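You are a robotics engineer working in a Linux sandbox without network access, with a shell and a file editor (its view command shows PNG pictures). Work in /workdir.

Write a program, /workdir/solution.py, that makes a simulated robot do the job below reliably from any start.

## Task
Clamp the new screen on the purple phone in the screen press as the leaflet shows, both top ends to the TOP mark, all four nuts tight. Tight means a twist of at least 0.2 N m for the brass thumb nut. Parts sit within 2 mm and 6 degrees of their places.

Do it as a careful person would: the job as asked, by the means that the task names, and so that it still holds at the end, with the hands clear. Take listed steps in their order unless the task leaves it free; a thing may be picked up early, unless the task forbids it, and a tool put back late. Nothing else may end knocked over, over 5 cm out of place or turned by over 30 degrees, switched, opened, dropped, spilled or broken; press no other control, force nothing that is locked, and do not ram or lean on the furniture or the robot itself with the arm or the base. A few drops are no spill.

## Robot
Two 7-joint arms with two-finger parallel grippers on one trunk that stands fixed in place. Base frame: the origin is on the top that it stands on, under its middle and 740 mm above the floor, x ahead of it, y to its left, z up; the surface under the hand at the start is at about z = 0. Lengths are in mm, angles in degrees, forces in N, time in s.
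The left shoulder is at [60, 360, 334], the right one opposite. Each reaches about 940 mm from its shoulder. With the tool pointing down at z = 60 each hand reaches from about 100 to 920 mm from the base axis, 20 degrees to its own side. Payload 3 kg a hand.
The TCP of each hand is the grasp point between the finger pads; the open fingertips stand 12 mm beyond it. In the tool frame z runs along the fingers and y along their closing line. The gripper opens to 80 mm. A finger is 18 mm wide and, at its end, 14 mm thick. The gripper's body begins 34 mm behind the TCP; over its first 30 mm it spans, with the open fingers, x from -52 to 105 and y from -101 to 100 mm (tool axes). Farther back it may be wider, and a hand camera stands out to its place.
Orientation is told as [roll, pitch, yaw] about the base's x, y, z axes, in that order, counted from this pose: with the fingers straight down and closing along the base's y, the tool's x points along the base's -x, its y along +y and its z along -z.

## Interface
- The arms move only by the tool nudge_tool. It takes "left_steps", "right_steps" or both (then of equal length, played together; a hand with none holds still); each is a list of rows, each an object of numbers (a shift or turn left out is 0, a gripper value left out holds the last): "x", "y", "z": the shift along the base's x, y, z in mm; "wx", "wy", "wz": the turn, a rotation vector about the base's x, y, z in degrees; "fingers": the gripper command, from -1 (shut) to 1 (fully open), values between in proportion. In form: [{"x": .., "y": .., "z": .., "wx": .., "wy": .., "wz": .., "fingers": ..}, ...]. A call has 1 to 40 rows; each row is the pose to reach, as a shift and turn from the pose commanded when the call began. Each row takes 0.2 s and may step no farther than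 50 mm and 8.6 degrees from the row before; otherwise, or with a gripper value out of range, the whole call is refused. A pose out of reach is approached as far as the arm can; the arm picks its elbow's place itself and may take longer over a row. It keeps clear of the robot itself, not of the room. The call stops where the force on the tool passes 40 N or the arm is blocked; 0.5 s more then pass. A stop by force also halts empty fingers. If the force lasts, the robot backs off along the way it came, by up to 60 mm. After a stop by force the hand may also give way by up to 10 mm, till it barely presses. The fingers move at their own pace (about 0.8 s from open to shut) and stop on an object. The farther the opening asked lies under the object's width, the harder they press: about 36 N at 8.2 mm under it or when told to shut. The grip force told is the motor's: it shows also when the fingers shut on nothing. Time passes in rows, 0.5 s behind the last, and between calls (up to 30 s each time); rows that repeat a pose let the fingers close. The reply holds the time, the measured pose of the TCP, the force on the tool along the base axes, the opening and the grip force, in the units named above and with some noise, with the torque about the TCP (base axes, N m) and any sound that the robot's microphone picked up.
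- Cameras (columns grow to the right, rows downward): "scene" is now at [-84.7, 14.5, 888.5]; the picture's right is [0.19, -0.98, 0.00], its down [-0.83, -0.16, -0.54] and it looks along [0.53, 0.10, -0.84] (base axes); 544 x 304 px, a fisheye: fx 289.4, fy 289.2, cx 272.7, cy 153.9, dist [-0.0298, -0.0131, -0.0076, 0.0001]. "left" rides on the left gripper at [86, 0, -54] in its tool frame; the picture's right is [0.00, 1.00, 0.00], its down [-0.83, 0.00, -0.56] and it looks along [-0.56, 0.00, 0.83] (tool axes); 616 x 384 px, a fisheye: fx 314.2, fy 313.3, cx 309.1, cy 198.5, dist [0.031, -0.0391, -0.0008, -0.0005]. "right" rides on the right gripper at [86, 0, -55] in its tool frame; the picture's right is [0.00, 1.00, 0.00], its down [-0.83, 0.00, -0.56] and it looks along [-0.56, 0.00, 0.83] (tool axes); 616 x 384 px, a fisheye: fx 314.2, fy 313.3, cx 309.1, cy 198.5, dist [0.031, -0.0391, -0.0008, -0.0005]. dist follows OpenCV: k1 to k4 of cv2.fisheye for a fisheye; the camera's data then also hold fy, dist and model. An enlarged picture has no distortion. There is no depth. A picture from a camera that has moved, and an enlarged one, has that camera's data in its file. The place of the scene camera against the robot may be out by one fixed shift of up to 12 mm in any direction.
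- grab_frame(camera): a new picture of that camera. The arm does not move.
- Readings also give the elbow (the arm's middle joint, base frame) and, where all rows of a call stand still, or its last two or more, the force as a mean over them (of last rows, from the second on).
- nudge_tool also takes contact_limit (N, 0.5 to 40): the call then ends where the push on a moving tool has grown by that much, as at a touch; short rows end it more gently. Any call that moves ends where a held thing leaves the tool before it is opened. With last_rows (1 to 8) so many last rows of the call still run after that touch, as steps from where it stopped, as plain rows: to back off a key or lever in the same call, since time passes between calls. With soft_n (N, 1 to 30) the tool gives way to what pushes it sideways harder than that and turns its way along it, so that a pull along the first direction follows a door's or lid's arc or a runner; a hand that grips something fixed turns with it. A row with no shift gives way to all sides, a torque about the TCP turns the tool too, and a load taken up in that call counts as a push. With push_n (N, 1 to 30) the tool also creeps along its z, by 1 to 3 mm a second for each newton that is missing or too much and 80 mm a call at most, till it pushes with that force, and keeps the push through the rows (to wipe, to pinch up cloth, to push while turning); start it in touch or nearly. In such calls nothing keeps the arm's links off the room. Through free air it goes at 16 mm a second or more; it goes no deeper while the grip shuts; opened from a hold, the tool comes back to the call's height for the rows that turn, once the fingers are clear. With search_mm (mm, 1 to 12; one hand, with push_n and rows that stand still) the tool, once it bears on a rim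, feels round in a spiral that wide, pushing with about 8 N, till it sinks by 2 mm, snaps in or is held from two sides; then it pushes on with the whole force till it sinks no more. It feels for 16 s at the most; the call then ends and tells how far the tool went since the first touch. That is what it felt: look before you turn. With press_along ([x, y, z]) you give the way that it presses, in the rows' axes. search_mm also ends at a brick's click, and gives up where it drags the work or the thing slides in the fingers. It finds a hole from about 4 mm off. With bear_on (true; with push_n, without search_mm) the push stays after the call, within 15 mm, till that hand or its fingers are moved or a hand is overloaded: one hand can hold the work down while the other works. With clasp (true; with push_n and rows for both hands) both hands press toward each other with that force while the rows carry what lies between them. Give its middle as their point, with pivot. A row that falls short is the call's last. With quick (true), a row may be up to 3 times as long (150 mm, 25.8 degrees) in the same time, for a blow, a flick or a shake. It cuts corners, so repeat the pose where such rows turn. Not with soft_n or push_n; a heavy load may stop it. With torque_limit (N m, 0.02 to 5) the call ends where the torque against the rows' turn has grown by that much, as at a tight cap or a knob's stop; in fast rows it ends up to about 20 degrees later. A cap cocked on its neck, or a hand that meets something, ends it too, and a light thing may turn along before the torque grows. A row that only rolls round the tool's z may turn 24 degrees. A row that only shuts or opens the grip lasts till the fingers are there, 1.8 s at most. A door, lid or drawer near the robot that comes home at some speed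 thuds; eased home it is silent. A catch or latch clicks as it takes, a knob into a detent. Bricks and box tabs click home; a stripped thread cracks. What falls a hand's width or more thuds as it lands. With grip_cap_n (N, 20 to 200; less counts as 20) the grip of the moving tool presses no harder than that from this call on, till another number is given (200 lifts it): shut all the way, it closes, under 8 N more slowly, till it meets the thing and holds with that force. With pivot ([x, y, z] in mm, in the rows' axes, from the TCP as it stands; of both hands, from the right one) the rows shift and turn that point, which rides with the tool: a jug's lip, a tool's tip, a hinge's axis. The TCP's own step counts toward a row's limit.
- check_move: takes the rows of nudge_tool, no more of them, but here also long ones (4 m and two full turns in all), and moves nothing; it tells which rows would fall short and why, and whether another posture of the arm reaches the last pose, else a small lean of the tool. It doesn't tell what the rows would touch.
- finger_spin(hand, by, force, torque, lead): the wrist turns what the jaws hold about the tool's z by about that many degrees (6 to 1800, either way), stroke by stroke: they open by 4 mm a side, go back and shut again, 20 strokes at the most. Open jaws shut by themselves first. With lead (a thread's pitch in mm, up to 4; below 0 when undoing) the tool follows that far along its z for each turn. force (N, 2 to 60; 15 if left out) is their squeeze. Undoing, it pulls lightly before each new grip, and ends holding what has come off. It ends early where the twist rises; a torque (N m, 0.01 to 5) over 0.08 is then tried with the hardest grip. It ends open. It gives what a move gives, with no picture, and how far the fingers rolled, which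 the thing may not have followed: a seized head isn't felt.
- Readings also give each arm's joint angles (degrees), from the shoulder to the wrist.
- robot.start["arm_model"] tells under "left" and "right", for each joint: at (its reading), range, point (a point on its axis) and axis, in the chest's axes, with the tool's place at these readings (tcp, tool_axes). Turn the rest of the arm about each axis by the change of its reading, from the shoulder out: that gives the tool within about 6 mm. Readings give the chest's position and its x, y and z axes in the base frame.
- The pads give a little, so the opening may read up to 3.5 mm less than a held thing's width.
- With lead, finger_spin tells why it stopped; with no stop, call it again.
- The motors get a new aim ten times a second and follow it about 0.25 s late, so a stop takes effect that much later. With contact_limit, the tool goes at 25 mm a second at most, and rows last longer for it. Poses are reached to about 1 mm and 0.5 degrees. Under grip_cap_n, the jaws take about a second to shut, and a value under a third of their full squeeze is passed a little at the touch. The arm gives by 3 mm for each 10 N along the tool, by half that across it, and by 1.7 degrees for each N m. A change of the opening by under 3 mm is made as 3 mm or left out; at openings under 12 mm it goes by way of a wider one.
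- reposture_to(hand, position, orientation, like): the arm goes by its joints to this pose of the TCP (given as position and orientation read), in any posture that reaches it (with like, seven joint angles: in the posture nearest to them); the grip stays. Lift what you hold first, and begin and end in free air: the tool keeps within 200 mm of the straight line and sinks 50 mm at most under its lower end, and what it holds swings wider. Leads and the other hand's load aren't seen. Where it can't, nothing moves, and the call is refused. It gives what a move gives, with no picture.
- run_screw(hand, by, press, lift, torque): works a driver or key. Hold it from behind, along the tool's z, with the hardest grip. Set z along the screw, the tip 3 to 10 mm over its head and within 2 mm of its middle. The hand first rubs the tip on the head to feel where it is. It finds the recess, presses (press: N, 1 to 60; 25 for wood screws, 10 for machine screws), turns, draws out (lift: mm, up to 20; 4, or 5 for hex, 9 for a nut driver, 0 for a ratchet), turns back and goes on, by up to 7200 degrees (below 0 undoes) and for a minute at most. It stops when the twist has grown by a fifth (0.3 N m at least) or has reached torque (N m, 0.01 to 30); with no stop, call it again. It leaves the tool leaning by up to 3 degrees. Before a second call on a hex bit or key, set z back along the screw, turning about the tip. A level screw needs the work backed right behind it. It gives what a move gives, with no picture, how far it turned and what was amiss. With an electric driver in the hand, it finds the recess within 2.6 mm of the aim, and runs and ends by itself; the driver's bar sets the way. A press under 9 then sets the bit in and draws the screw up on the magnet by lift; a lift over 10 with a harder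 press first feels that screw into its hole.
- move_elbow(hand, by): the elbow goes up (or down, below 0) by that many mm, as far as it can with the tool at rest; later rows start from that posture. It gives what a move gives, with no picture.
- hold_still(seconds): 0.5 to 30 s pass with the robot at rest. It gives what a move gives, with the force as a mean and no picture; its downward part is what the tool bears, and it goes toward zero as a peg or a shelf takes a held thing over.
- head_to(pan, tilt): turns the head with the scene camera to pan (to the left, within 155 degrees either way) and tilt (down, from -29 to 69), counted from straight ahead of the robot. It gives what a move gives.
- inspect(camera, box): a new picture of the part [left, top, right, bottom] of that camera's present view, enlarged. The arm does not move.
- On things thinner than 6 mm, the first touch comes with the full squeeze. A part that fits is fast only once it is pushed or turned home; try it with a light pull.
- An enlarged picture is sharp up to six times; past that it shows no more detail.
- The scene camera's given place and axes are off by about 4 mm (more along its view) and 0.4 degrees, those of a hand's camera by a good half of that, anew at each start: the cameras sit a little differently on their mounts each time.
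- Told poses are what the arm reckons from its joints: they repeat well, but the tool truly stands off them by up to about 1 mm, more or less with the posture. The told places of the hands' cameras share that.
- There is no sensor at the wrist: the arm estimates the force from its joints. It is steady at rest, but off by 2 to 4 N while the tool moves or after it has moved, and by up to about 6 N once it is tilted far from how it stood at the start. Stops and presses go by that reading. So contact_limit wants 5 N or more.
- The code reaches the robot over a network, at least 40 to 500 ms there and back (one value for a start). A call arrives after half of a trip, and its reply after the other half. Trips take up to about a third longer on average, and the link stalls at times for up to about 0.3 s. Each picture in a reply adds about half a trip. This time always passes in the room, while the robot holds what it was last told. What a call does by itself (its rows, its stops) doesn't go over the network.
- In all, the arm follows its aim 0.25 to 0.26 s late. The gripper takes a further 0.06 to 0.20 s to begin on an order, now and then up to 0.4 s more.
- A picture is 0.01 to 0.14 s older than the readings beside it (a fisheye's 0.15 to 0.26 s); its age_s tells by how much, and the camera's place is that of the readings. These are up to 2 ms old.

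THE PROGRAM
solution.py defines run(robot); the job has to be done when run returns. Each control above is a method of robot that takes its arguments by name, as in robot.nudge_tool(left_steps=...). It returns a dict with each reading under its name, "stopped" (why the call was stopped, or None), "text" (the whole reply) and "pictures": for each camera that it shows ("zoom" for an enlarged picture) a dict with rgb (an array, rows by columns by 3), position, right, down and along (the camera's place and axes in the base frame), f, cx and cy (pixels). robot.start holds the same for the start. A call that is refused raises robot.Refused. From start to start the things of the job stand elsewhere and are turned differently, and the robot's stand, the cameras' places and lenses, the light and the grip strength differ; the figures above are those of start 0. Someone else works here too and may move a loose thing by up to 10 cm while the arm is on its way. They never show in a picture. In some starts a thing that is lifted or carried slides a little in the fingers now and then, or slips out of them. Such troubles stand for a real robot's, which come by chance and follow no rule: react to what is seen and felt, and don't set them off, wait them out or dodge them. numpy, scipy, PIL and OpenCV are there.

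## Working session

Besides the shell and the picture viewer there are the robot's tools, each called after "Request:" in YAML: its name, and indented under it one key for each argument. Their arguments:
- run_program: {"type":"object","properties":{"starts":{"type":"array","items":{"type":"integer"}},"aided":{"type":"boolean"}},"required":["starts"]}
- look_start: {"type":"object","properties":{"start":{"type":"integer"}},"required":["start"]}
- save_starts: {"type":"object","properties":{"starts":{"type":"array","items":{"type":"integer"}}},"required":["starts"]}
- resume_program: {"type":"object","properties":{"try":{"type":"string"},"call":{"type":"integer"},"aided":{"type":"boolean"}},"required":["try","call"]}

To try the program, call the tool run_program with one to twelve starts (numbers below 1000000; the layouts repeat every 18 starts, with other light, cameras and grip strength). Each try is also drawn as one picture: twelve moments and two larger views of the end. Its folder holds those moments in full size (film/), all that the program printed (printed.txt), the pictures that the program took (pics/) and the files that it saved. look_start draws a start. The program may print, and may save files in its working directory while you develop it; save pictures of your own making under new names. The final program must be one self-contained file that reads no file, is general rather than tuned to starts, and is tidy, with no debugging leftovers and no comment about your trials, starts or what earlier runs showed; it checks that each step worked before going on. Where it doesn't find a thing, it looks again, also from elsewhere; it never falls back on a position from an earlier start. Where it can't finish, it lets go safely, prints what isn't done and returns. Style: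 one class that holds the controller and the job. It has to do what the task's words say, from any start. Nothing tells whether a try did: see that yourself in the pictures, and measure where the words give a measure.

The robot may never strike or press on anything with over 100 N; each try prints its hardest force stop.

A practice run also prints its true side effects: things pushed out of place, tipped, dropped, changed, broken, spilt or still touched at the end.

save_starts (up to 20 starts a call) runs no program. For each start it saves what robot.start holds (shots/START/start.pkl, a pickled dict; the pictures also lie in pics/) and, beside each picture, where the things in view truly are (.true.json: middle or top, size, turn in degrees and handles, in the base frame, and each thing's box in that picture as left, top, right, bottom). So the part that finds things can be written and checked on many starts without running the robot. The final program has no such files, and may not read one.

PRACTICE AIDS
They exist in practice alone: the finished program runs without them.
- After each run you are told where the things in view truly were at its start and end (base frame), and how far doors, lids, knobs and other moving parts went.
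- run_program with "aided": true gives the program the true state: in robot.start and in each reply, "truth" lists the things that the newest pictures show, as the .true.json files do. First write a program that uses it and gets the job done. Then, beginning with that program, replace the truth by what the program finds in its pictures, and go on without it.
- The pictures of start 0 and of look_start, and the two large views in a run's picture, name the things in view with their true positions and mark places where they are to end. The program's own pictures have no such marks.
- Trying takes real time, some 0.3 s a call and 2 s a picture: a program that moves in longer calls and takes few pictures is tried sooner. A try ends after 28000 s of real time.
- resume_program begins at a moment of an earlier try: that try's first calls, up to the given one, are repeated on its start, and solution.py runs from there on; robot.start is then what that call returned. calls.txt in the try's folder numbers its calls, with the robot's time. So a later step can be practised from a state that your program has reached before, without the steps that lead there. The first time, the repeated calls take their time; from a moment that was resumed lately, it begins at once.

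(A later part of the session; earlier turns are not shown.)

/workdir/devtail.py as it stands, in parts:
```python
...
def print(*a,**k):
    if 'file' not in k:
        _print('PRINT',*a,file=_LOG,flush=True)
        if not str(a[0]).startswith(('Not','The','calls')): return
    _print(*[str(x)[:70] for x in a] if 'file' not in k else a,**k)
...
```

Request:
run_program:
  starts: [1012,1032,1051,1070,1092,1115,1130,1139,1162,1181,1190,1221]
  aided: false

```text
start 1012: the program ran to its end; ended at 1756 s after 638 calls; force stops 0; side effects: none; picture: runs/035_start1012/film.png
truly, at the start (base frame, mm): purple phone body middle [223.0, 270.0, 14.0], turned -88.0 degrees; replacement screen middle [308.0, 270.0, 11.0], turned -92.0 degrees; yellow pressure pad middle [415.0, 356.0, 8.0], turned 54.0 degrees; red clamp bar middle [253.0, -115.0, 8.0], turned -90.0 degrees; red clamp bar middle [122.0, -193.0, 7.0], turned -103.0 degrees; white stop sleeve middle [418.0, 2.0, 14.0], turned 85.0 degrees; thick washer middle [218.0, -230.0, 12.0], turned -90.0 degrees; white stop sleeve middle [426.0, 53.0, 14.0], turned -54.0 degrees; thick washer middle [218.0, -275.0, 12.0], turned -90.0 degrees; white stop sleeve middle [390.0, -168.0, 14.0], turned -135.0 degrees; thick washer middle [278.0, -230.0, 12.0], turned -90.0 degrees; white stop sleeve middle [361.0, 179.0, 14.0], turned -123.0 degrees; thick washer middle [278.0, -275.0, 12.0], turned -90.0 degrees; brass thumb nut middle [350.0, -106.0, 11.0], turned 47.0 degrees; brass thumb nut middle [430.0, -80.0, 11.0], turned 165.0 degrees; brass thumb nut middle [438.0, -201.0, 11.0], turned -101.0 degrees
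truly, at the end (base frame, mm): purple phone body middle [261.0, 37.0, 21.0], turned -92.0 degrees; replacement screen middle [261.0, 37.0, 26.0], turned -92.0 degrees; yellow pressure pad middle [261.0, 37.0, 32.0], turned 89.0 degrees; red clamp bar middle [260.0, -1.0, 42.0], turned -91.0 degrees; red clamp bar middle [263.0, 75.0, 42.0], turned -92.0 degrees; white stop sleeve middle [314.0, 74.0, 26.0], turned 66.0 degrees; thick washer middle [312.0, -3.0, 49.0], turned -98.0 degrees; white stop sleeve middle [210.0, 77.0, 26.0], turned -59.0 degrees; thick washer middle [210.0, 77.0, 49.0], turned -90.0 degrees; white stop sleeve middle [311.0, -2.0, 26.0], turned -115.0 degrees; thick washer middle [314.0, 74.0, 49.0], turned -71.0 degrees; white stop sleeve middle [208.0, 1.0, 26.0], turned -113.0 degrees; thick washer middle [208.0, 0.0, 49.0], turned -92.0 degrees; brass thumb nut middle [314.0, 74.0, 58.0], turned 36.0 degrees; brass thumb nut middle [312.0, -2.0, 57.0], turned 14.0 degrees; brass thumb nut middle [208.0, 1.0, 58.0], turned -110.0 degrees
a move was stopped in row 5 (right hand): the held thing left the tool; the commanded pose is now the measured one
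The screen is clamped and all four nuts are tight.

start 1032: the program ran to its end; ended at 1736 s after 619 calls; force stops 0; side effects: none; picture: runs/035_start1032/film.png
truly, at the start (base frame, mm): purple phone body middle [273.0, 220.0, 14.0], turned -88.0 degrees; replacement screen middle [358.0, 220.0, 11.0], turned -92.0 degrees; yellow pressure pad middle [476.0, 292.0, 8.0], turned -21.0 degrees; red clamp bar middle [116.0, -109.0, 5.0], turned 177.0 degrees; red clamp bar middle [281.0, -190.0, 8.0], turned 115.0 degrees; white stop sleeve middle [482.0, 21.0, 14.0], turned -65.0 degrees; thick washer middle [268.0, -280.0, 12.0], turned -90.0 degrees; white stop sleeve middle [473.0, -46.0, 14.0], turned 31.0 degrees; thick washer middle [268.0, -325.0, 12.0], turned -90.0 degrees; white stop sleeve middle [354.0, 103.0, 14.0], turned 75.0 degrees; thick washer middle [328.0, -280.0, 12.0], turned -90.0 degrees; white stop sleeve middle [484.0, 121.0, 14.0], turned -97.0 degrees; thick washer middle [328.0, -325.0, 12.0], turned -90.0 degrees; brass thumb nut middle [494.0, 82.0, 11.0], turned -5.0 degrees; brass thumb nut middle [429.0, -131.0, 11.0], turned 15.0 degrees; brass thumb nut middle [457.0, -262.0, 11.0], turned -164.0 degrees
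truly, at the end (base frame, mm): purple phone body middle [302.0, -12.0, 21.0], turned -91.0 degrees; replacement screen middle [302.0, -12.0, 26.0], turned -91.0 degrees; yellow pressure pad middle [303.0, -12.0, 32.0], turned -91.0 degrees; red clamp bar middle [304.0, 26.0, 42.0], turned 89.0 degrees; red clamp bar middle [302.0, -50.0, 42.0], turned 89.0 degrees; white stop sleeve middle [355.0, 25.0, 26.0], turned -71.0 degrees; thick washer middle [355.0, 25.0, 49.0], turned -81.0 degrees; white stop sleeve middle [250.0, 27.0, 26.0], turned 22.0 degrees; thick washer middle [353.0, -52.0, 49.0], turned -86.0 degrees; white stop sleeve middle [250.0, -49.0, 26.0], turned -6.0 degrees; thick washer middle [251.0, 28.0, 49.0], turned -100.0 degrees; white stop sleeve middle [353.0, -52.0, 26.0], turned 126.0 degrees; thick washer middle [250.0, -49.0, 49.0], turned -100.0 degrees; brass thumb nut middle [353.0, -51.0, 58.0], turned 18.0 degrees; brass thumb nut middle [249.0, -49.0, 57.0], turned -21.0 degrees; brass thumb nut middle [251.0, 27.0, 57.0], turned 156.0 degrees
a move was stopped in row 11 (right hand): the held thing left the tool; the commanded pose is now the measured one
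the screen is not in the fingers
the arm fell short
the bar has moved
the bar is not where it was
a move was stopped in row 4 (left hand): the held thing left the tool; the commanded pose is now the measured one
The screen is clamped and all four nuts are tight.

start 1051: the program ran to its end; ended at 1610 s after 559 calls; force stops 0; side effects: none; picture: runs/035_start1051/film.png
truly, at the start (base frame, mm): purple phone body middle [273.0, 170.0, 14.0], turned -88.0 degrees; replacement screen middle [358.0, 170.0, 11.0], turned -92.0 degrees; yellow pressure pad middle [430.0, 266.0, 8.0], turned -89.0 degrees; red clamp bar middle [163.0, -197.0, 5.0], turned -136.0 degrees; red clamp bar middle [303.0, -270.0, 8.0], turned -88.0 degrees; white stop sleeve middle [439.0, -72.0, 14.0], turned -105.0 degrees; thick washer middle [268.0, -330.0, 12.0], turned -90.0 degrees; white stop sleeve middle [461.0, 63.0, 14.0], turned 118.0 degrees; thick washer middle [268.0, -375.0, 12.0], turned -90.0 degrees; white stop sleeve middle [406.0, -188.0, 14.0], turned -151.0 degrees; thick washer middle [328.0, -330.0, 12.0], turned -90.0 degrees; white stop sleeve middle [473.0, -176.0, 14.0], turned -114.0 degrees; thick washer middle [328.0, -375.0, 12.0], turned -90.0 degrees; brass thumb nut middle [486.0, -229.0, 11.0], turned -126.0 degrees; brass thumb nut middle [428.0, -267.0, 11.0], turned -90.0 degrees; brass thumb nut middle [502.0, -414.0, 8.0], turned 6.0 degrees
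truly, at the end (base frame, mm): purple phone body middle [312.0, -64.0, 21.0], turned -90.0 degrees; replacement screen middle [312.0, -64.0, 26.0], turned -90.0 degrees; yellow pressure pad middle [312.0, -63.0, 32.0], turned -90.0 degrees; red clamp bar middle [312.0, -27.0, 42.0], turned 89.0 degrees; red clamp bar middle [312.0, -102.0, 42.0], turned -91.0 degrees; white stop sleeve middle [365.0, -27.0, 26.0], turned -82.0 degrees; thick washer middle [260.0, -102.0, 49.0], turned -87.0 degrees; white stop sleeve middle [260.0, -25.0, 26.0], turned 172.0 degrees; thick washer middle [365.0, -27.0, 49.0], turned -104.0 degrees; white stop sleeve middle [363.0, -102.0, 26.0], turned -137.0 degrees; thick washer middle [364.0, -102.0, 49.0], turned -85.0 degrees; white stop sleeve middle [259.0, -102.0, 26.0], turned -125.0 degrees; thick washer middle [260.0, -25.0, 49.0], turned -54.0 degrees; brass thumb nut middle [364.0, -27.0, 57.0], turned -138.0 degrees; brass thumb nut middle [260.0, -102.0, 57.0], turned -129.0 degrees; brass thumb nut middle [260.0, -26.0, 57.0], turned -15.0 degrees
The screen is clamped and all four nuts are tight.

start 1070: the program ran to its end; ended at 1565 s after 526 calls; force stops 0; side effects: none; picture: runs/035_start1070/film.png
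truly, at the start (base frame, mm): purple phone body middle [273.0, 270.0, 14.0], turned -88.0 degrees; replacement screen middle [358.0, 270.0, 11.0], turned -92.0 degrees; yellow pressure pad middle [443.0, 270.0, 8.0], turned -87.0 degrees; red clamp bar middle [303.0, -115.0, 8.0], turned -90.0 degrees; red clamp bar middle [103.0, -105.0, 5.0], turned 177.0 degrees; white stop sleeve middle [482.0, 132.0, 14.0], turned -18.0 degrees; thick washer middle [268.0, -230.0, 12.0], turned -90.0 degrees; white stop sleeve middle [435.0, 97.0, 14.0], turned 14.0 degrees; thick washer middle [268.0, -275.0, 12.0], turned -90.0 degrees; white stop sleeve middle [481.0, 64.0, 14.0], turned 127.0 degrees; thick washer middle [328.0, -230.0, 12.0], turned -90.0 degrees; white stop sleeve middle [418.0, -51.0, 14.0], turned 149.0 degrees; thick washer middle [328.0, -275.0, 12.0], turned -90.0 degrees; brass thumb nut middle [409.0, -92.0, 11.0], turned -15.0 degrees; brass thumb nut middle [462.0, -121.0, 11.0], turned -76.0 degrees; brass thumb nut middle [469.0, -262.0, 11.0], turned -16.0 degrees
truly, at the end (base frame, mm): purple phone body middle [312.0, 35.0, 21.0], turned -91.0 degrees; replacement screen middle [312.0, 35.0, 26.0], turned -91.0 degrees; yellow pressure pad middle [312.0, 38.0, 32.0], turned -91.0 degrees; red clamp bar middle [312.0, -3.0, 42.0], turned -91.0 degrees; red clamp bar middle [311.0, 72.0, 42.0], turned -91.0 degrees; white stop sleeve middle [259.0, -3.0, 26.0], turned -23.0 degrees; thick washer middle [260.0, 74.0, 49.0], turned -97.0 degrees; white stop sleeve middle [364.0, 71.0, 26.0], turned -37.0 degrees; thick washer middle [364.0, -5.0, 49.0], turned -95.0 degrees; white stop sleeve middle [261.0, 73.0, 26.0], turned 124.0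 degrees; thick washer middle [260.0, -3.0, 49.0], turned -84.0 degrees; white stop sleeve middle [364.0, -4.0, 26.0], turned -161.0 degrees; thick washer middle [365.0, 72.0, 49.0], turned -83.0 degrees; brass thumb nut middle [259.0, -3.0, 58.0], turned -5.0 degrees; brass thumb nut middle [363.0, -4.0, 58.0], turned -81.0 degrees; brass thumb nut middle [364.0, 72.0, 58.0], turned -27.0 degrees
The screen is clamped and all four nuts are tight.

start 1092: the program ran to its end; ended at 1786 s after 647 calls; force stops 0; side effects: none; picture: runs/035_start1092/film.png
truly, at the start (base frame, mm): purple phone body middle [223.0, 270.0, 14.0], turned -88.0 degrees; replacement screen middle [308.0, 270.0, 11.0], turned -92.0 degrees; yellow pressure pad middle [393.0, 270.0, 8.0], turned -87.0 degrees; red clamp bar middle [253.0, -115.0, 8.0], turned -90.0 degrees; red clamp bar middle [35.0, -126.0, 5.0], turned 46.0 degrees; white stop sleeve middle [413.0, 167.0, 14.0], turned -23.0 degrees; white stop sleeve middle [419.0, 60.0, 14.0], turned -63.0 degrees; white stop sleeve middle [429.0, 1.0, 14.0], turned 44.0 degrees; thick washer middle [278.0, -230.0, 12.0], turned -90.0 degrees; white stop sleeve middle [434.0, -128.0, 14.0], turned 12.0 degrees; thick washer middle [278.0, -275.0, 12.0], turned -90.0 degrees; brass thumb nut middle [347.0, -109.0, 11.0], turned 28.0 degrees; brass thumb nut middle [422.0, -167.0, 11.0], turned 38.0 degrees; brass thumb nut middle [339.0, -299.0, 11.0], turned -57.0 degrees; brass thumb nut middle [436.0, -226.0, 11.0], turned -161.0 degrees; screen press leaflet middle [578.0, 156.0, 133.0], turned -92.0 degrees
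truly, at the end (base frame, mm): purple phone body middle [262.0, 36.0, 21.0], turned -90.0 degrees; replacement screen middle [261.0, 36.0, 26.0], turned -90.0 degrees; yellow pressure pad middle [261.0, 35.0, 32.0], turned -90.0 degrees; red clamp bar middle [262.0, -2.0, 42.0], turned -91.0 degrees; red clamp bar middle [262.0, 73.0, 42.0], turned 90.0 degrees; white stop sleeve middle [314.0, 73.0, 26.0], turned -28.0 degrees; thick washer middle [209.0, -2.0, 49.0], turned -96.0 degrees; white stop sleeve middle [210.0, 74.0, 26.0], turned -24.0 degrees; thick washer middle [210.0, 74.0, 49.0], turned -111.0 degrees; white stop sleeve middle [209.0, -2.0, 26.0], turned 42.0 degrees; thick washer middle [313.0, -3.0, 49.0], turned -103.0 degrees; white stop sleeve middle [313.0, -3.0, 26.0], turned -73.0 degrees; thick washer middle [314.0, 73.0, 49.0], turned -69.0 degrees; brass thumb nut middle [314.0, 73.0, 58.0], turned 11.0 degrees; brass thumb nut middle [210.0, 74.0, 57.0], turned 24.0 degrees; brass thumb nut middle [313.0, -3.0, 57.0], turned -78.0 degrees
a move was stopped in row 5 (right hand): the held thing left the tool; the commanded pose is now the measured one
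the sleeve is not where it was
there is no free way for the left hand
a move was stopped in row 7 (left hand): the held thing left the tool; the commanded pose is now the measured one
a move was stopped in row 5 (left hand): the held thing left the tool; the commanded pose is now the measured one
The screen is clamped and all four nuts are tight.

start 1115: the program ran to its end; ended at 1597 s after 567 calls; force stops 0; side effects: none; picture: runs/035_start1115/film.png
truly, at the start (base frame, mm): purple phone body middle [223.0, 270.0, 14.0], turned -88.0 degrees; replacement screen middle [308.0, 270.0, 11.0], turned -92.0 degrees; yellow pressure pad middle [393.0, 270.0, 8.0], turned -87.0 degrees; red clamp bar middle [203.0, -99.0, 8.0], turned 85.0 degrees; red clamp bar middle [121.0, 126.0, 5.0], turned 4.0 degrees; white stop sleeve middle [424.0, 86.0, 14.0], turned 155.0 degrees; thick washer middle [218.0, -230.0, 12.0], turned -90.0 degrees; white stop sleeve middle [368.0, -84.0, 14.0], turned 158.0 degrees; thick washer middle [218.0, -275.0, 12.0], turned -90.0 degrees; white stop sleeve middle [405.0, 190.0, 14.0], turned -14.0 degrees; thick washer middle [278.0, -230.0, 12.0], turned -90.0 degrees; white stop sleeve middle [367.0, -30.0, 14.0], turned -10.0 degrees; thick washer middle [278.0, -275.0, 12.0], turned -90.0 degrees; brass thumb nut middle [418.0, 5.0, 11.0], turned -29.0 degrees; brass thumb nut middle [315.0, -117.0, 11.0], turned -29.0 degrees; brass thumb nut middle [426.0, -244.0, 11.0], turned -161.0 degrees
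truly, at the end (base frame, mm): purple phone body middle [261.0, 36.0, 21.0], turned -91.0 degrees; replacement screen middle [262.0, 36.0, 26.0], turned -91.0 degrees; yellow pressure pad middle [262.0, 36.0, 32.0], turned -91.0 degrees; red clamp bar middle [262.0, 74.0, 42.0], turned 89.0 degrees; red clamp bar middle [262.0, -2.0, 42.0], turned 90.0 degrees; white stop sleeve middle [313.0, -3.0, 26.0], turned 157.0 degrees; thick washer middle [210.0, 75.0, 49.0], turned -87.0 degrees; white stop sleeve middle [210.0, 74.0, 26.0], turned -162.0 degrees; thick washer middle [313.0, -3.0, 49.0], turned -90.0 degrees; white stop sleeve middle [209.0, -1.0, 26.0], turned -3.0 degrees; thick washer middle [209.0, -1.0, 49.0], turned -82.0 degrees; white stop sleeve middle [314.0, 74.0, 26.0], turned 6.0 degrees; thick washer middle [315.0, 73.0, 49.0], turned -88.0 degrees; brass thumb nut middle [210.0, 75.0, 57.0], turned -56.0 degrees; brass thumb nut middle [209.0, -1.0, 57.0], turned -49.0 degrees; brass thumb nut middle [314.0, 74.0, 58.0], turned -175.0 degrees
The screen is clamped and all four nuts are tight.

start 1130: the program ran to its end; ended at 1532 s after 594 calls; force stops 0; side effects: none; picture: runs/035_start1130/film.png
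truly, at the start (base frame, mm): purple phone body middle [223.0, 270.0, 14.0], turned -88.0 degrees; replacement screen middle [308.0, 270.0, 11.0], turned -92.0 degrees; yellow pressure pad middle [440.0, 323.0, 8.0], turned -98.0 degrees; red clamp bar middle [253.0, -115.0, 8.0], turned -90.0 degrees; red clamp bar middle [253.0, -170.0, 8.0], turned -88.0 degrees; white stop sleeve middle [429.0, 115.0, 14.0], turned -123.0 degrees; white stop sleeve middle [459.0, 14.0, 7.0], turned -92.0 degrees; white stop sleeve middle [446.0, 224.0, 14.0], turned -135.0 degrees; thick washer middle [278.0, -230.0, 12.0], turned -90.0 degrees; white stop sleeve middle [382.0, 127.0, 14.0], turned -142.0 degrees; thick washer middle [278.0, -275.0, 12.0], turned -90.0 degrees; brass thumb nut middle [378.0, -115.0, 11.0], turned -90.0 degrees; brass thumb nut middle [411.0, -156.0, 11.0], turned 9.0 degrees; brass thumb nut middle [318.0, -241.0, 11.0], turned -82.0 degrees; brass thumb nut middle [177.0, -249.0, 11.0], turned -118.0 degrees; screen press leaflet middle [570.0, 19.0, 133.0], turned -90.0 degrees
truly, at the end (base frame, mm): purple phone body middle [262.0, 37.0, 21.0], turned -90.0 degrees; replacement screen middle [262.0, 37.0, 26.0], turned -90.0 degrees; yellow pressure pad middle [262.0, 38.0, 32.0], turned -90.0 degrees; red clamp bar middle [263.0, -2.0, 42.0], turned -90.0 degrees; red clamp bar middle [263.0, 75.0, 42.0], turned -90.0 degrees; white stop sleeve middle [210.0, 75.0, 26.0], turned -139.0 degrees; thick washer middle [210.0, 76.0, 49.0], turned -91.0 degrees; white stop sleeve middle [314.0, -1.0, 26.0], turned 56.0 degrees; thick washer middle [314.0, -1.0, 49.0], turned -71.0 degrees; white stop sleeve middle [210.0, -1.0, 26.0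], turned -148.0 degrees; thick washer middle [210.0, -1.0, 49.0], turned -92.0 degrees; white stop sleeve middle [315.0, 75.0, 26.0], turned -154.0 degrees; thick washer middle [314.0, 75.0, 49.0], turned -87.0 degrees; brass thumb nut middle [210.0, 75.0, 57.0], turned -105.0 degrees; brass thumb nut middle [314.0, 75.0, 57.0], turned -18.0 degrees; brass thumb nut middle [210.0, -1.0, 57.0], turned -109.0 degrees
The screen is clamped and all four nuts are tight.

start 1139: the program ran to its end; ended at 2116 s after 716 calls; force stops 0; side effects: none; picture: runs/035_start1139/film.png
truly, at the start (base frame, mm): purple phone body middle [223.0, 270.0, 14.0], turned -88.0 degrees; replacement screen middle [308.0, 270.0, 11.0], turned -92.0 degrees; yellow pressure pad middle [393.0, 270.0, 8.0], turned -87.0 degrees; red clamp bar middle [233.0, -102.0, 8.0], turned 95.0 degrees; red clamp bar middle [204.0, -172.0, 8.0], turned -105.0 degrees; white stop sleeve middle [372.0, 145.0, 14.0], turned 61.0 degrees; thick washer middle [218.0, -230.0, 12.0], turned -90.0 degrees; white stop sleeve middle [461.0, 228.0, 7.0], turned -99.0 degrees; thick washer middle [218.0, -275.0, 12.0], turned -90.0 degrees; white stop sleeve middle [361.0, -135.0, 14.0], turned -102.0 degrees; thick washer middle [278.0, -230.0, 12.0], turned -90.0 degrees; white stop sleeve middle [360.0, 66.0, 14.0], turned 86.0 degrees; thick washer middle [278.0, -275.0, 12.0], turned -90.0 degrees; brass thumb nut middle [420.0, -103.0, 11.0], turned -136.0 degrees; brass thumb nut middle [442.0, -52.0, 11.0], turned -15.0 degrees; brass thumb nut middle [333.0, -234.0, 11.0], turned 150.0 degrees
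truly, at the end (base frame, mm): purple phone body middle [263.0, 36.0, 21.0], turned -90.0 degrees; replacement screen middle [263.0, 36.0, 26.0], turned -90.0 degrees; yellow pressure pad middle [263.0, 37.0, 32.0], turned -90.0 degrees; red clamp bar middle [263.0, 73.0, 42.0], turned 90.0 degrees; red clamp bar middle [263.0, -2.0, 42.0], turned -90.0 degrees; white stop sleeve middle [211.0, 74.0, 26.0], turned 82.0 degrees; thick washer middle [315.0, -2.0, 49.0], turned 156.0 degrees; white stop sleeve middle [315.0, -2.0, 26.0], turned -42.0 degrees; thick washer middle [211.0, 74.0, 49.0], turned -114.0 degrees; white stop sleeve middle [315.0, 74.0, 26.0], turned -122.0 degrees; thick washer middle [315.0, 74.0, 49.0], turned -84.0 degrees; white stop sleeve middle [211.0, -2.0, 26.0], turned 53.0 degrees; thick washer middle [211.0, -2.0, 49.0], turned -71.0 degrees; brass thumb nut middle [315.0, 74.0, 57.0], turned -164.0 degrees; brass thumb nut middle [211.0, 74.0, 57.0], turned -35.0 degrees; brass thumb nut middle [315.0, -2.0, 58.0], turned 146.0 degrees
the washer is not in the fingers
the washer has moved
the washer is not where it was
The screen is clamped and all four nuts are tight.

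start 1162: the program ran to its end; ended at 1474 s after 572 calls; force stops 0; side effects: none; picture: runs/035_start1162/film.png
truly, at the start (base frame, mm): purple phone body middle [273.0, 220.0, 14.0], turned -88.0 degrees; replacement screen middle [358.0, 220.0, 11.0], turned -92.0 degrees; yellow pressure pad middle [485.0, 257.0, 8.0], turned 158.0 degrees; red clamp bar middle [303.0, -165.0, 8.0], turned -90.0 degrees; red clamp bar middle [303.0, -220.0, 8.0], turned -88.0 degrees; white stop sleeve middle [474.0, 13.0, 14.0], turned 114.0 degrees; thick washer middle [268.0, -280.0, 12.0], turned -90.0 degrees; white stop sleeve middle [434.0, 156.0, 14.0], turned -15.0 degrees; thick washer middle [268.0, -325.0, 12.0], turned -90.0 degrees; white stop sleeve middle [403.0, -128.0, 14.0], turned -113.0 degrees; thick washer middle [328.0, -280.0, 12.0], turned -90.0 degrees; white stop sleeve middle [412.0, 22.0, 14.0], turned -80.0 degrees; thick washer middle [328.0, -325.0, 12.0], turned -90.0 degrees; brass thumb nut middle [472.0, 68.0, 11.0], turned -31.0 degrees; brass thumb nut middle [443.0, -215.0, 11.0], turned 134.0 degrees; brass thumb nut middle [213.0, -314.0, 9.0], turned -137.0 degrees
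truly, at the end (base frame, mm): purple phone body middle [310.0, -13.0, 21.0], turned -90.0 degrees; replacement screen middle [310.0, -13.0, 26.0], turned -90.0 degrees; yellow pressure pad middle [310.0, -13.0, 32.0], turned 90.0 degrees; red clamp bar middle [310.0, -51.0, 42.0], turned -90.0 degrees; red clamp bar middle [310.0, 24.0, 42.0], turned -91.0 degrees; white stop sleeve middle [259.0, 25.0, 26.0], turned 122.0 degrees; thick washer middle [258.0, 25.0, 49.0], turned -128.0 degrees; white stop sleeve middle [258.0, -51.0, 26.0], turned -14.0 degrees; thick washer middle [362.0, -52.0, 49.0], turned -98.0 degrees; white stop sleeve middle [362.0, -52.0, 26.0], turned -99.0 degrees; thick washer middle [258.0, -51.0, 49.0], turned -64.0 degrees; white stop sleeve middle [362.0, 25.0, 26.0], turned -76.0 degrees; thick washer middle [362.0, 24.0, 49.0], turned -79.0 degrees; brass thumb nut middle [258.0, -51.0, 57.0], turned -63.0 degrees; brass thumb nut middle [362.0, 24.0, 58.0], turned 145.0 degrees; brass thumb nut middle [362.0, -52.0, 57.0], turned -149.0 degrees
The screen is clamped and all four nuts are tight.

start 1181: the program ran to its end; ended at 1718 s after 580 calls; force stops 0; side effects: none; picture: runs/035_start1181/film.png
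truly, at the start (base frame, mm): purple phone body middle [223.0, 270.0, 14.0], turned -88.0 degrees; replacement screen middle [308.0, 270.0, 11.0], turned -92.0 degrees; yellow pressure pad middle [393.0, 270.0, 8.0], turned -87.0 degrees; red clamp bar middle [139.0, -49.0, 13.0], turned -1.0 degrees; red clamp bar middle [165.0, -191.0, 8.0], turned -10.0 degrees; white stop sleeve middle [363.0, -60.0, 14.0], turned -103.0 degrees; thick washer middle [218.0, -230.0, 12.0], turned -90.0 degrees; white stop sleeve middle [430.0, 182.0, 14.0], turned -150.0 degrees; thick washer middle [218.0, -275.0, 12.0], turned -90.0 degrees; white stop sleeve middle [413.0, -102.0, 14.0], turned 11.0 degrees; thick washer middle [278.0, -230.0, 12.0], turned -90.0 degrees; white stop sleeve middle [347.0, -112.0, 14.0], turned -71.0 degrees; thick washer middle [278.0, -275.0, 12.0], turned -90.0 degrees; brass thumb nut middle [415.0, 115.0, 11.0], turned 16.0 degrees; brass thumb nut middle [426.0, 29.0, 11.0], turned 94.0 degrees; brass thumb nut middle [339.0, -246.0, 11.0], turned -64.0 degrees
truly, at the end (base frame, mm): purple phone body middle [262.0, 34.0, 21.0], turned -90.0 degrees; replacement screen middle [262.0, 35.0, 26.0], turned -90.0 degrees; yellow pressure pad middle [262.0, 35.0, 32.0], turned -90.0 degrees; red clamp bar middle [263.0, 73.0, 42.0], turned -90.0 degrees; red clamp bar middle [262.0, -3.0, 42.0], turned -90.0 degrees; white stop sleeve middle [315.0, 73.0, 26.0], turned -110.0 degrees; thick washer middle [210.0, -3.0, 49.0], turned -90.0 degrees; white stop sleeve middle [210.0, -3.0, 26.0], turned -156.0 degrees; thick washer middle [314.0, -4.0, 49.0], turned -102.0 degrees; white stop sleeve middle [210.0, 73.0, 26.0], turned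 0.0 degrees; thick washer middle [315.0, 72.0, 49.0], turned -69.0 degrees; white stop sleeve middle [314.0, -3.0, 26.0], turned -85.0 degrees; thick washer middle [210.0, 73.0, 49.0], turned -100.0 degrees; brass thumb nut middle [210.0, -3.0, 57.0], turned -7.0 degrees; brass thumb nut middle [210.0, 73.0, 57.0], turned -7.0 degrees; brass thumb nut middle [314.0, 72.0, 57.0], turned -86.0 degrees
The screen is clamped and all four nuts are tight.

start 1190: the program ran to its end; ended at 1658 s after 580 calls; force stops 0; side effects: none; picture: runs/035_start1190/film.png
truly, at the start (base frame, mm): purple phone body middle [223.0, 270.0, 14.0], turned -88.0 degrees; replacement screen middle [308.0, 270.0, 11.0], turned -92.0 degrees; yellow pressure pad middle [423.0, 330.0, 8.0], turned 86.0 degrees; red clamp bar middle [253.0, -115.0, 8.0], turned -90.0 degrees; red clamp bar middle [134.0, -183.0, 7.0], turned -64.0 degrees; white stop sleeve middle [390.0, 23.0, 14.0], turned 180.0 degrees; thick washer middle [218.0, -230.0, 12.0], turned -90.0 degrees; white stop sleeve middle [442.0, 154.0, 14.0], turned 49.0 degrees; thick washer middle [218.0, -275.0, 12.0], turned -90.0 degrees; white stop sleeve middle [382.0, 78.0, 14.0], turned 132.0 degrees; thick washer middle [278.0, -230.0, 12.0], turned -90.0 degrees; white stop sleeve middle [468.0, 251.0, 7.0], turned -82.0 degrees; thick washer middle [278.0, -275.0, 12.0], turned -90.0 degrees; brass thumb nut middle [366.0, -103.0, 11.0], turned 48.0 degrees; brass thumb nut middle [440.0, -78.0, 11.0], turned -89.0 degrees; brass thumb nut middle [330.0, -269.0, 11.0], turned 160.0 degrees
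truly, at the end (base frame, mm): purple phone body middle [261.0, 36.0, 21.0], turned -90.0 degrees; replacement screen middle [262.0, 36.0, 26.0], turned -90.0 degrees; yellow pressure pad middle [261.0, 37.0, 32.0], turned 90.0 degrees; red clamp bar middle [261.0, -1.0, 42.0], turned -90.0 degrees; red clamp bar middle [262.0, 73.0, 42.0], turned -90.0 degrees; white stop sleeve middle [314.0, 74.0, 26.0], turned -97.0 degrees; thick washer middle [210.0, -2.0, 49.0], turned -92.0 degrees; white stop sleeve middle [209.0, -2.0, 26.0], turned 39.0 degrees; thick washer middle [210.0, 74.0, 49.0], turned -105.0 degrees; white stop sleeve middle [209.0, 74.0, 26.0], turned -169.0 degrees; thick washer middle [313.0, -3.0, 49.0], turned -99.0 degrees; white stop sleeve middle [313.0, -2.0, 26.0], turned -132.0 degrees; thick washer middle [313.0, 74.0, 49.0], turned -100.0 degrees; brass thumb nut middle [314.0, 74.0, 57.0], turned 14.0 degrees; brass thumb nut middle [210.0, 74.0, 57.0], turned -124.0 degrees; brass thumb nut middle [209.0, -2.0, 57.0], turned 129.0 degrees
a move was stopped in row 4 (right hand): the held thing left the tool; the commanded pose is now the measured one
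The screen is clamped and all four nuts are tight.

start 1221: the program ran to its end; ended at 1403 s after 529 calls; force stops 0; side effects: none; picture: runs/035_start1221/film.png
truly, at the start (base frame, mm): purple phone body middle [273.0, 220.0, 14.0], turned -88.0 degrees; replacement screen middle [358.0, 220.0, 11.0], turned -92.0 degrees; yellow pressure pad middle [468.0, 310.0, 8.0], turned -90.0 degrees; red clamp bar middle [303.0, -165.0, 8.0], turned -90.0 degrees; red clamp bar middle [212.0, -10.0, 7.0], turned -6.0 degrees; white stop sleeve middle [464.0, -179.0, 14.0], turned -172.0 degrees; thick washer middle [268.0, -280.0, 12.0], turned -90.0 degrees; white stop sleeve middle [469.0, -146.0, 14.0], turned -27.0 degrees; thick washer middle [268.0, -325.0, 12.0], turned -90.0 degrees; white stop sleeve middle [334.0, 113.0, 14.0], turned 61.0 degrees; thick washer middle [328.0, -280.0, 12.0], turned -90.0 degrees; white stop sleeve middle [433.0, 182.0, 14.0], turned 164.0 degrees; thick washer middle [328.0, -325.0, 12.0], turned -90.0 degrees; brass thumb nut middle [479.0, -105.0, 11.0], turned 9.0 degrees; brass thumb nut middle [398.0, -215.0, 11.0], turned 101.0 degrees; brass thumb nut middle [491.0, -304.0, 11.0], turned 103.0 degrees
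truly, at the end (base frame, mm): purple phone body middle [312.0, -15.0, 21.0], turned -90.0 degrees; replacement screen middle [311.0, -15.0, 26.0], turned -90.0 degrees; yellow pressure pad middle [311.0, -14.0, 32.0], turned -90.0 degrees; red clamp bar middle [311.0, -54.0, 42.0], turned -90.0 degrees; red clamp bar middle [312.0, 23.0, 42.0], turned -90.0 degrees; white stop sleeve middle [260.0, 23.0, 26.0], turned -159.0 degrees; thick washer middle [364.0, 23.0, 49.0], turned -74.0 degrees; white stop sleeve middle [363.0, 23.0, 26.0], turned -76.0 degrees; thick washer middle [260.0, 23.0, 49.0], turned -110.0 degrees; white stop sleeve middle [363.0, -53.0, 26.0], turned 112.0 degrees; thick washer middle [260.0, -53.0, 49.0], turned -107.0 degrees; white stop sleeve middle [259.0, -53.0, 26.0], turned 157.0 degrees; thick washer middle [363.0, -53.0, 49.0], turned -111.0 degrees; brass thumb nut middle [259.0, -53.0, 57.0], turned -4.0 degrees; brass thumb nut middle [363.0, 23.0, 57.0], turned 88.0 degrees; brass thumb nut middle [259.0, 23.0, 57.0], turned 91.0 degrees
The screen is clamped and all four nuts are tight.
```

```bash
cd /workdir && ls runs/035_start1070 && tail -30 runs/035_start1070/calls.txt | cut -c1-260 && ls runs/035_start1070/pics | tail -12
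```

```text
calls.txt
film
film.png
pics
printed.txt
solution.py
497 1434.0 s check_move
498 1437.7 s nudge_tool
499 1438.0 s inspect
500 1440.9 s nudge_tool
501 1483.1 s finger_spin
502 1485.3 s nudge_tool
503 1485.7 s check_move
504 1487.7 s nudge_tool
505 1487.9 s inspect
506 1488.3 s inspect
507 1488.8 s check_move
508 1490.6 s nudge_tool
509 1490.8 s inspect
510 1493.8 s nudge_tool
511 1537.4 s finger_spin
512 1539.5 s nudge_tool
513 1539.9 s check_move
514 1541.4 s nudge_tool
515 1541.7 s inspect
516 1548.7 s nudge_tool
517 1550.6 s nudge_tool
518 1552.0 s nudge_tool
519 1553.2 s nudge_tool
520 1555.5 s nudge_tool
521 1555.9 s check_move
522 1557.4 s nudge_tool
523 1557.7 s inspect
524 1558.3 s check_move
525 1561.9 s nudge_tool
526 1564.9 s nudge_tool
557_zoom.json
557_zoom.png
564_zoom.json
564_zoom.png
565_zoom.json
565_zoom.png
568_zoom.json
568_zoom.png
574_zoom.json
574_zoom.png
582_zoom.json
582_zoom.png
```

View /workdir/runs/035_start1070/film.png

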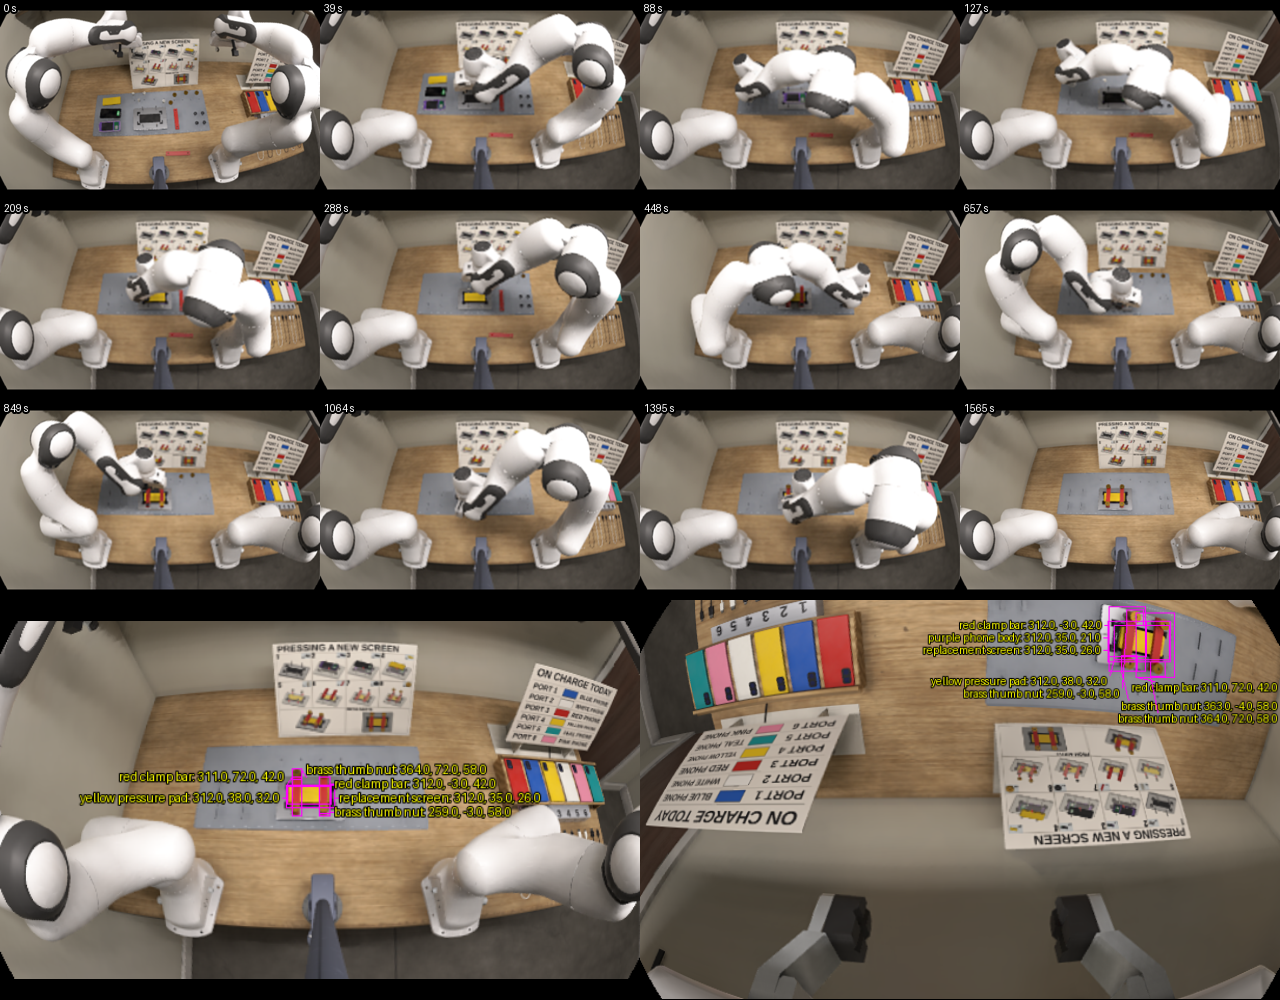

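```bash
cd /workdir && python -c "
import cv2,numpy as np
a=cv2.imread('runs/035_start1070/pics/574_zoom.png');b=cv2.imread('runs/035_start1070/pics/582_zoom.png');print(a.shape,b.shape)
cv2.imwrite('/tmp/pad1070.png',np.hstack([a,b]))
"; cat runs/035_start1070/pics/574_zoom.json; echo; cat runs/035_start1070/pics/582_zoom.json; echo; for d in runs/035_start*; do echo $d; tail -22 $d/calls.txt | awk '{printf "%s ", substr($4,1,5)}'; echo; done
```

```text
(616, 616, 3) (616, 616, 3)
{"position": [311.9, -50.4, 154.4], "right": [-1.0, -0.0016, -0.0035], "down": [-0.0033, 0.8275, 0.5616], "along": [0.0019, 0.5616, -0.8275], "f": 366.6, "cx": 310.4, "cy": 322.5, "age_s": 0.193}
{"position": [312.1, -49.5, 154.2], "right": [-1.0, -0.0016, -0.003], "down": [-0.003, 0.8276, 0.5613], "along": [0.0016, 0.5613, -0.8276], "f": 366.6, "cx": 310.4, "cy": 322.5, "age_s": 0.202}
runs/035_start1012
nudge finge inspe nudge finge nudge check nudge inspe inspe check nudge inspe nudge finge nudge check nudge inspe check nudge nudge 
runs/035_start1032
check nudge inspe nudge finge nudge inspe nudge finge nudge repos repos repos repos repos check nudge inspe check nudge repos nudge 
runs/035_start1051
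finge nudge repos repos repos check nudge inspe inspe check nudge inspe nudge finge nudge nudge check nudge inspe check nudge nudge 
runs/035_start1070
inspe inspe check nudge inspe nudge finge nudge check nudge inspe nudge nudge nudge nudge nudge check nudge inspe check nudge nudge 
runs/035_start1092
check nudge inspe nudge finge nudge check nudge inspe inspe check nudge inspe nudge finge nudge check nudge inspe check nudge nudge 
runs/035_start1115
check nudge inspe nudge finge nudge check nudge inspe inspe check nudge inspe nudge finge nudge check nudge inspe check nudge nudge 
runs/035_start1130
check nudge inspe nudge finge nudge check nudge inspe inspe check nudge inspe nudge finge nudge check nudge inspe check nudge nudge 
runs/035_start1139
nudge inspe nudge finge nudge nudge check nudge inspe inspe check nudge inspe nudge finge nudge check nudge inspe check nudge nudge 
runs/035_start1162
nudge repos repos repos check nudge inspe inspe check nudge inspe nudge finge nudge check nudge inspe check repos nudge repos nudge 
runs/035_start1181
check nudge inspe nudge finge nudge check nudge inspe inspe check nudge inspe nudge finge nudge check nudge inspe check nudge nudge 
runs/035_start1190
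check nudge inspe nudge finge nudge check nudge inspe inspe check nudge inspe nudge finge nudge check nudge inspe check nudge nudge 
runs/035_start1221
check nudge inspe nudge finge nudge check nudge inspe inspe check nudge inspe nudge finge nudge check nudge inspe check nudge nudge 
```

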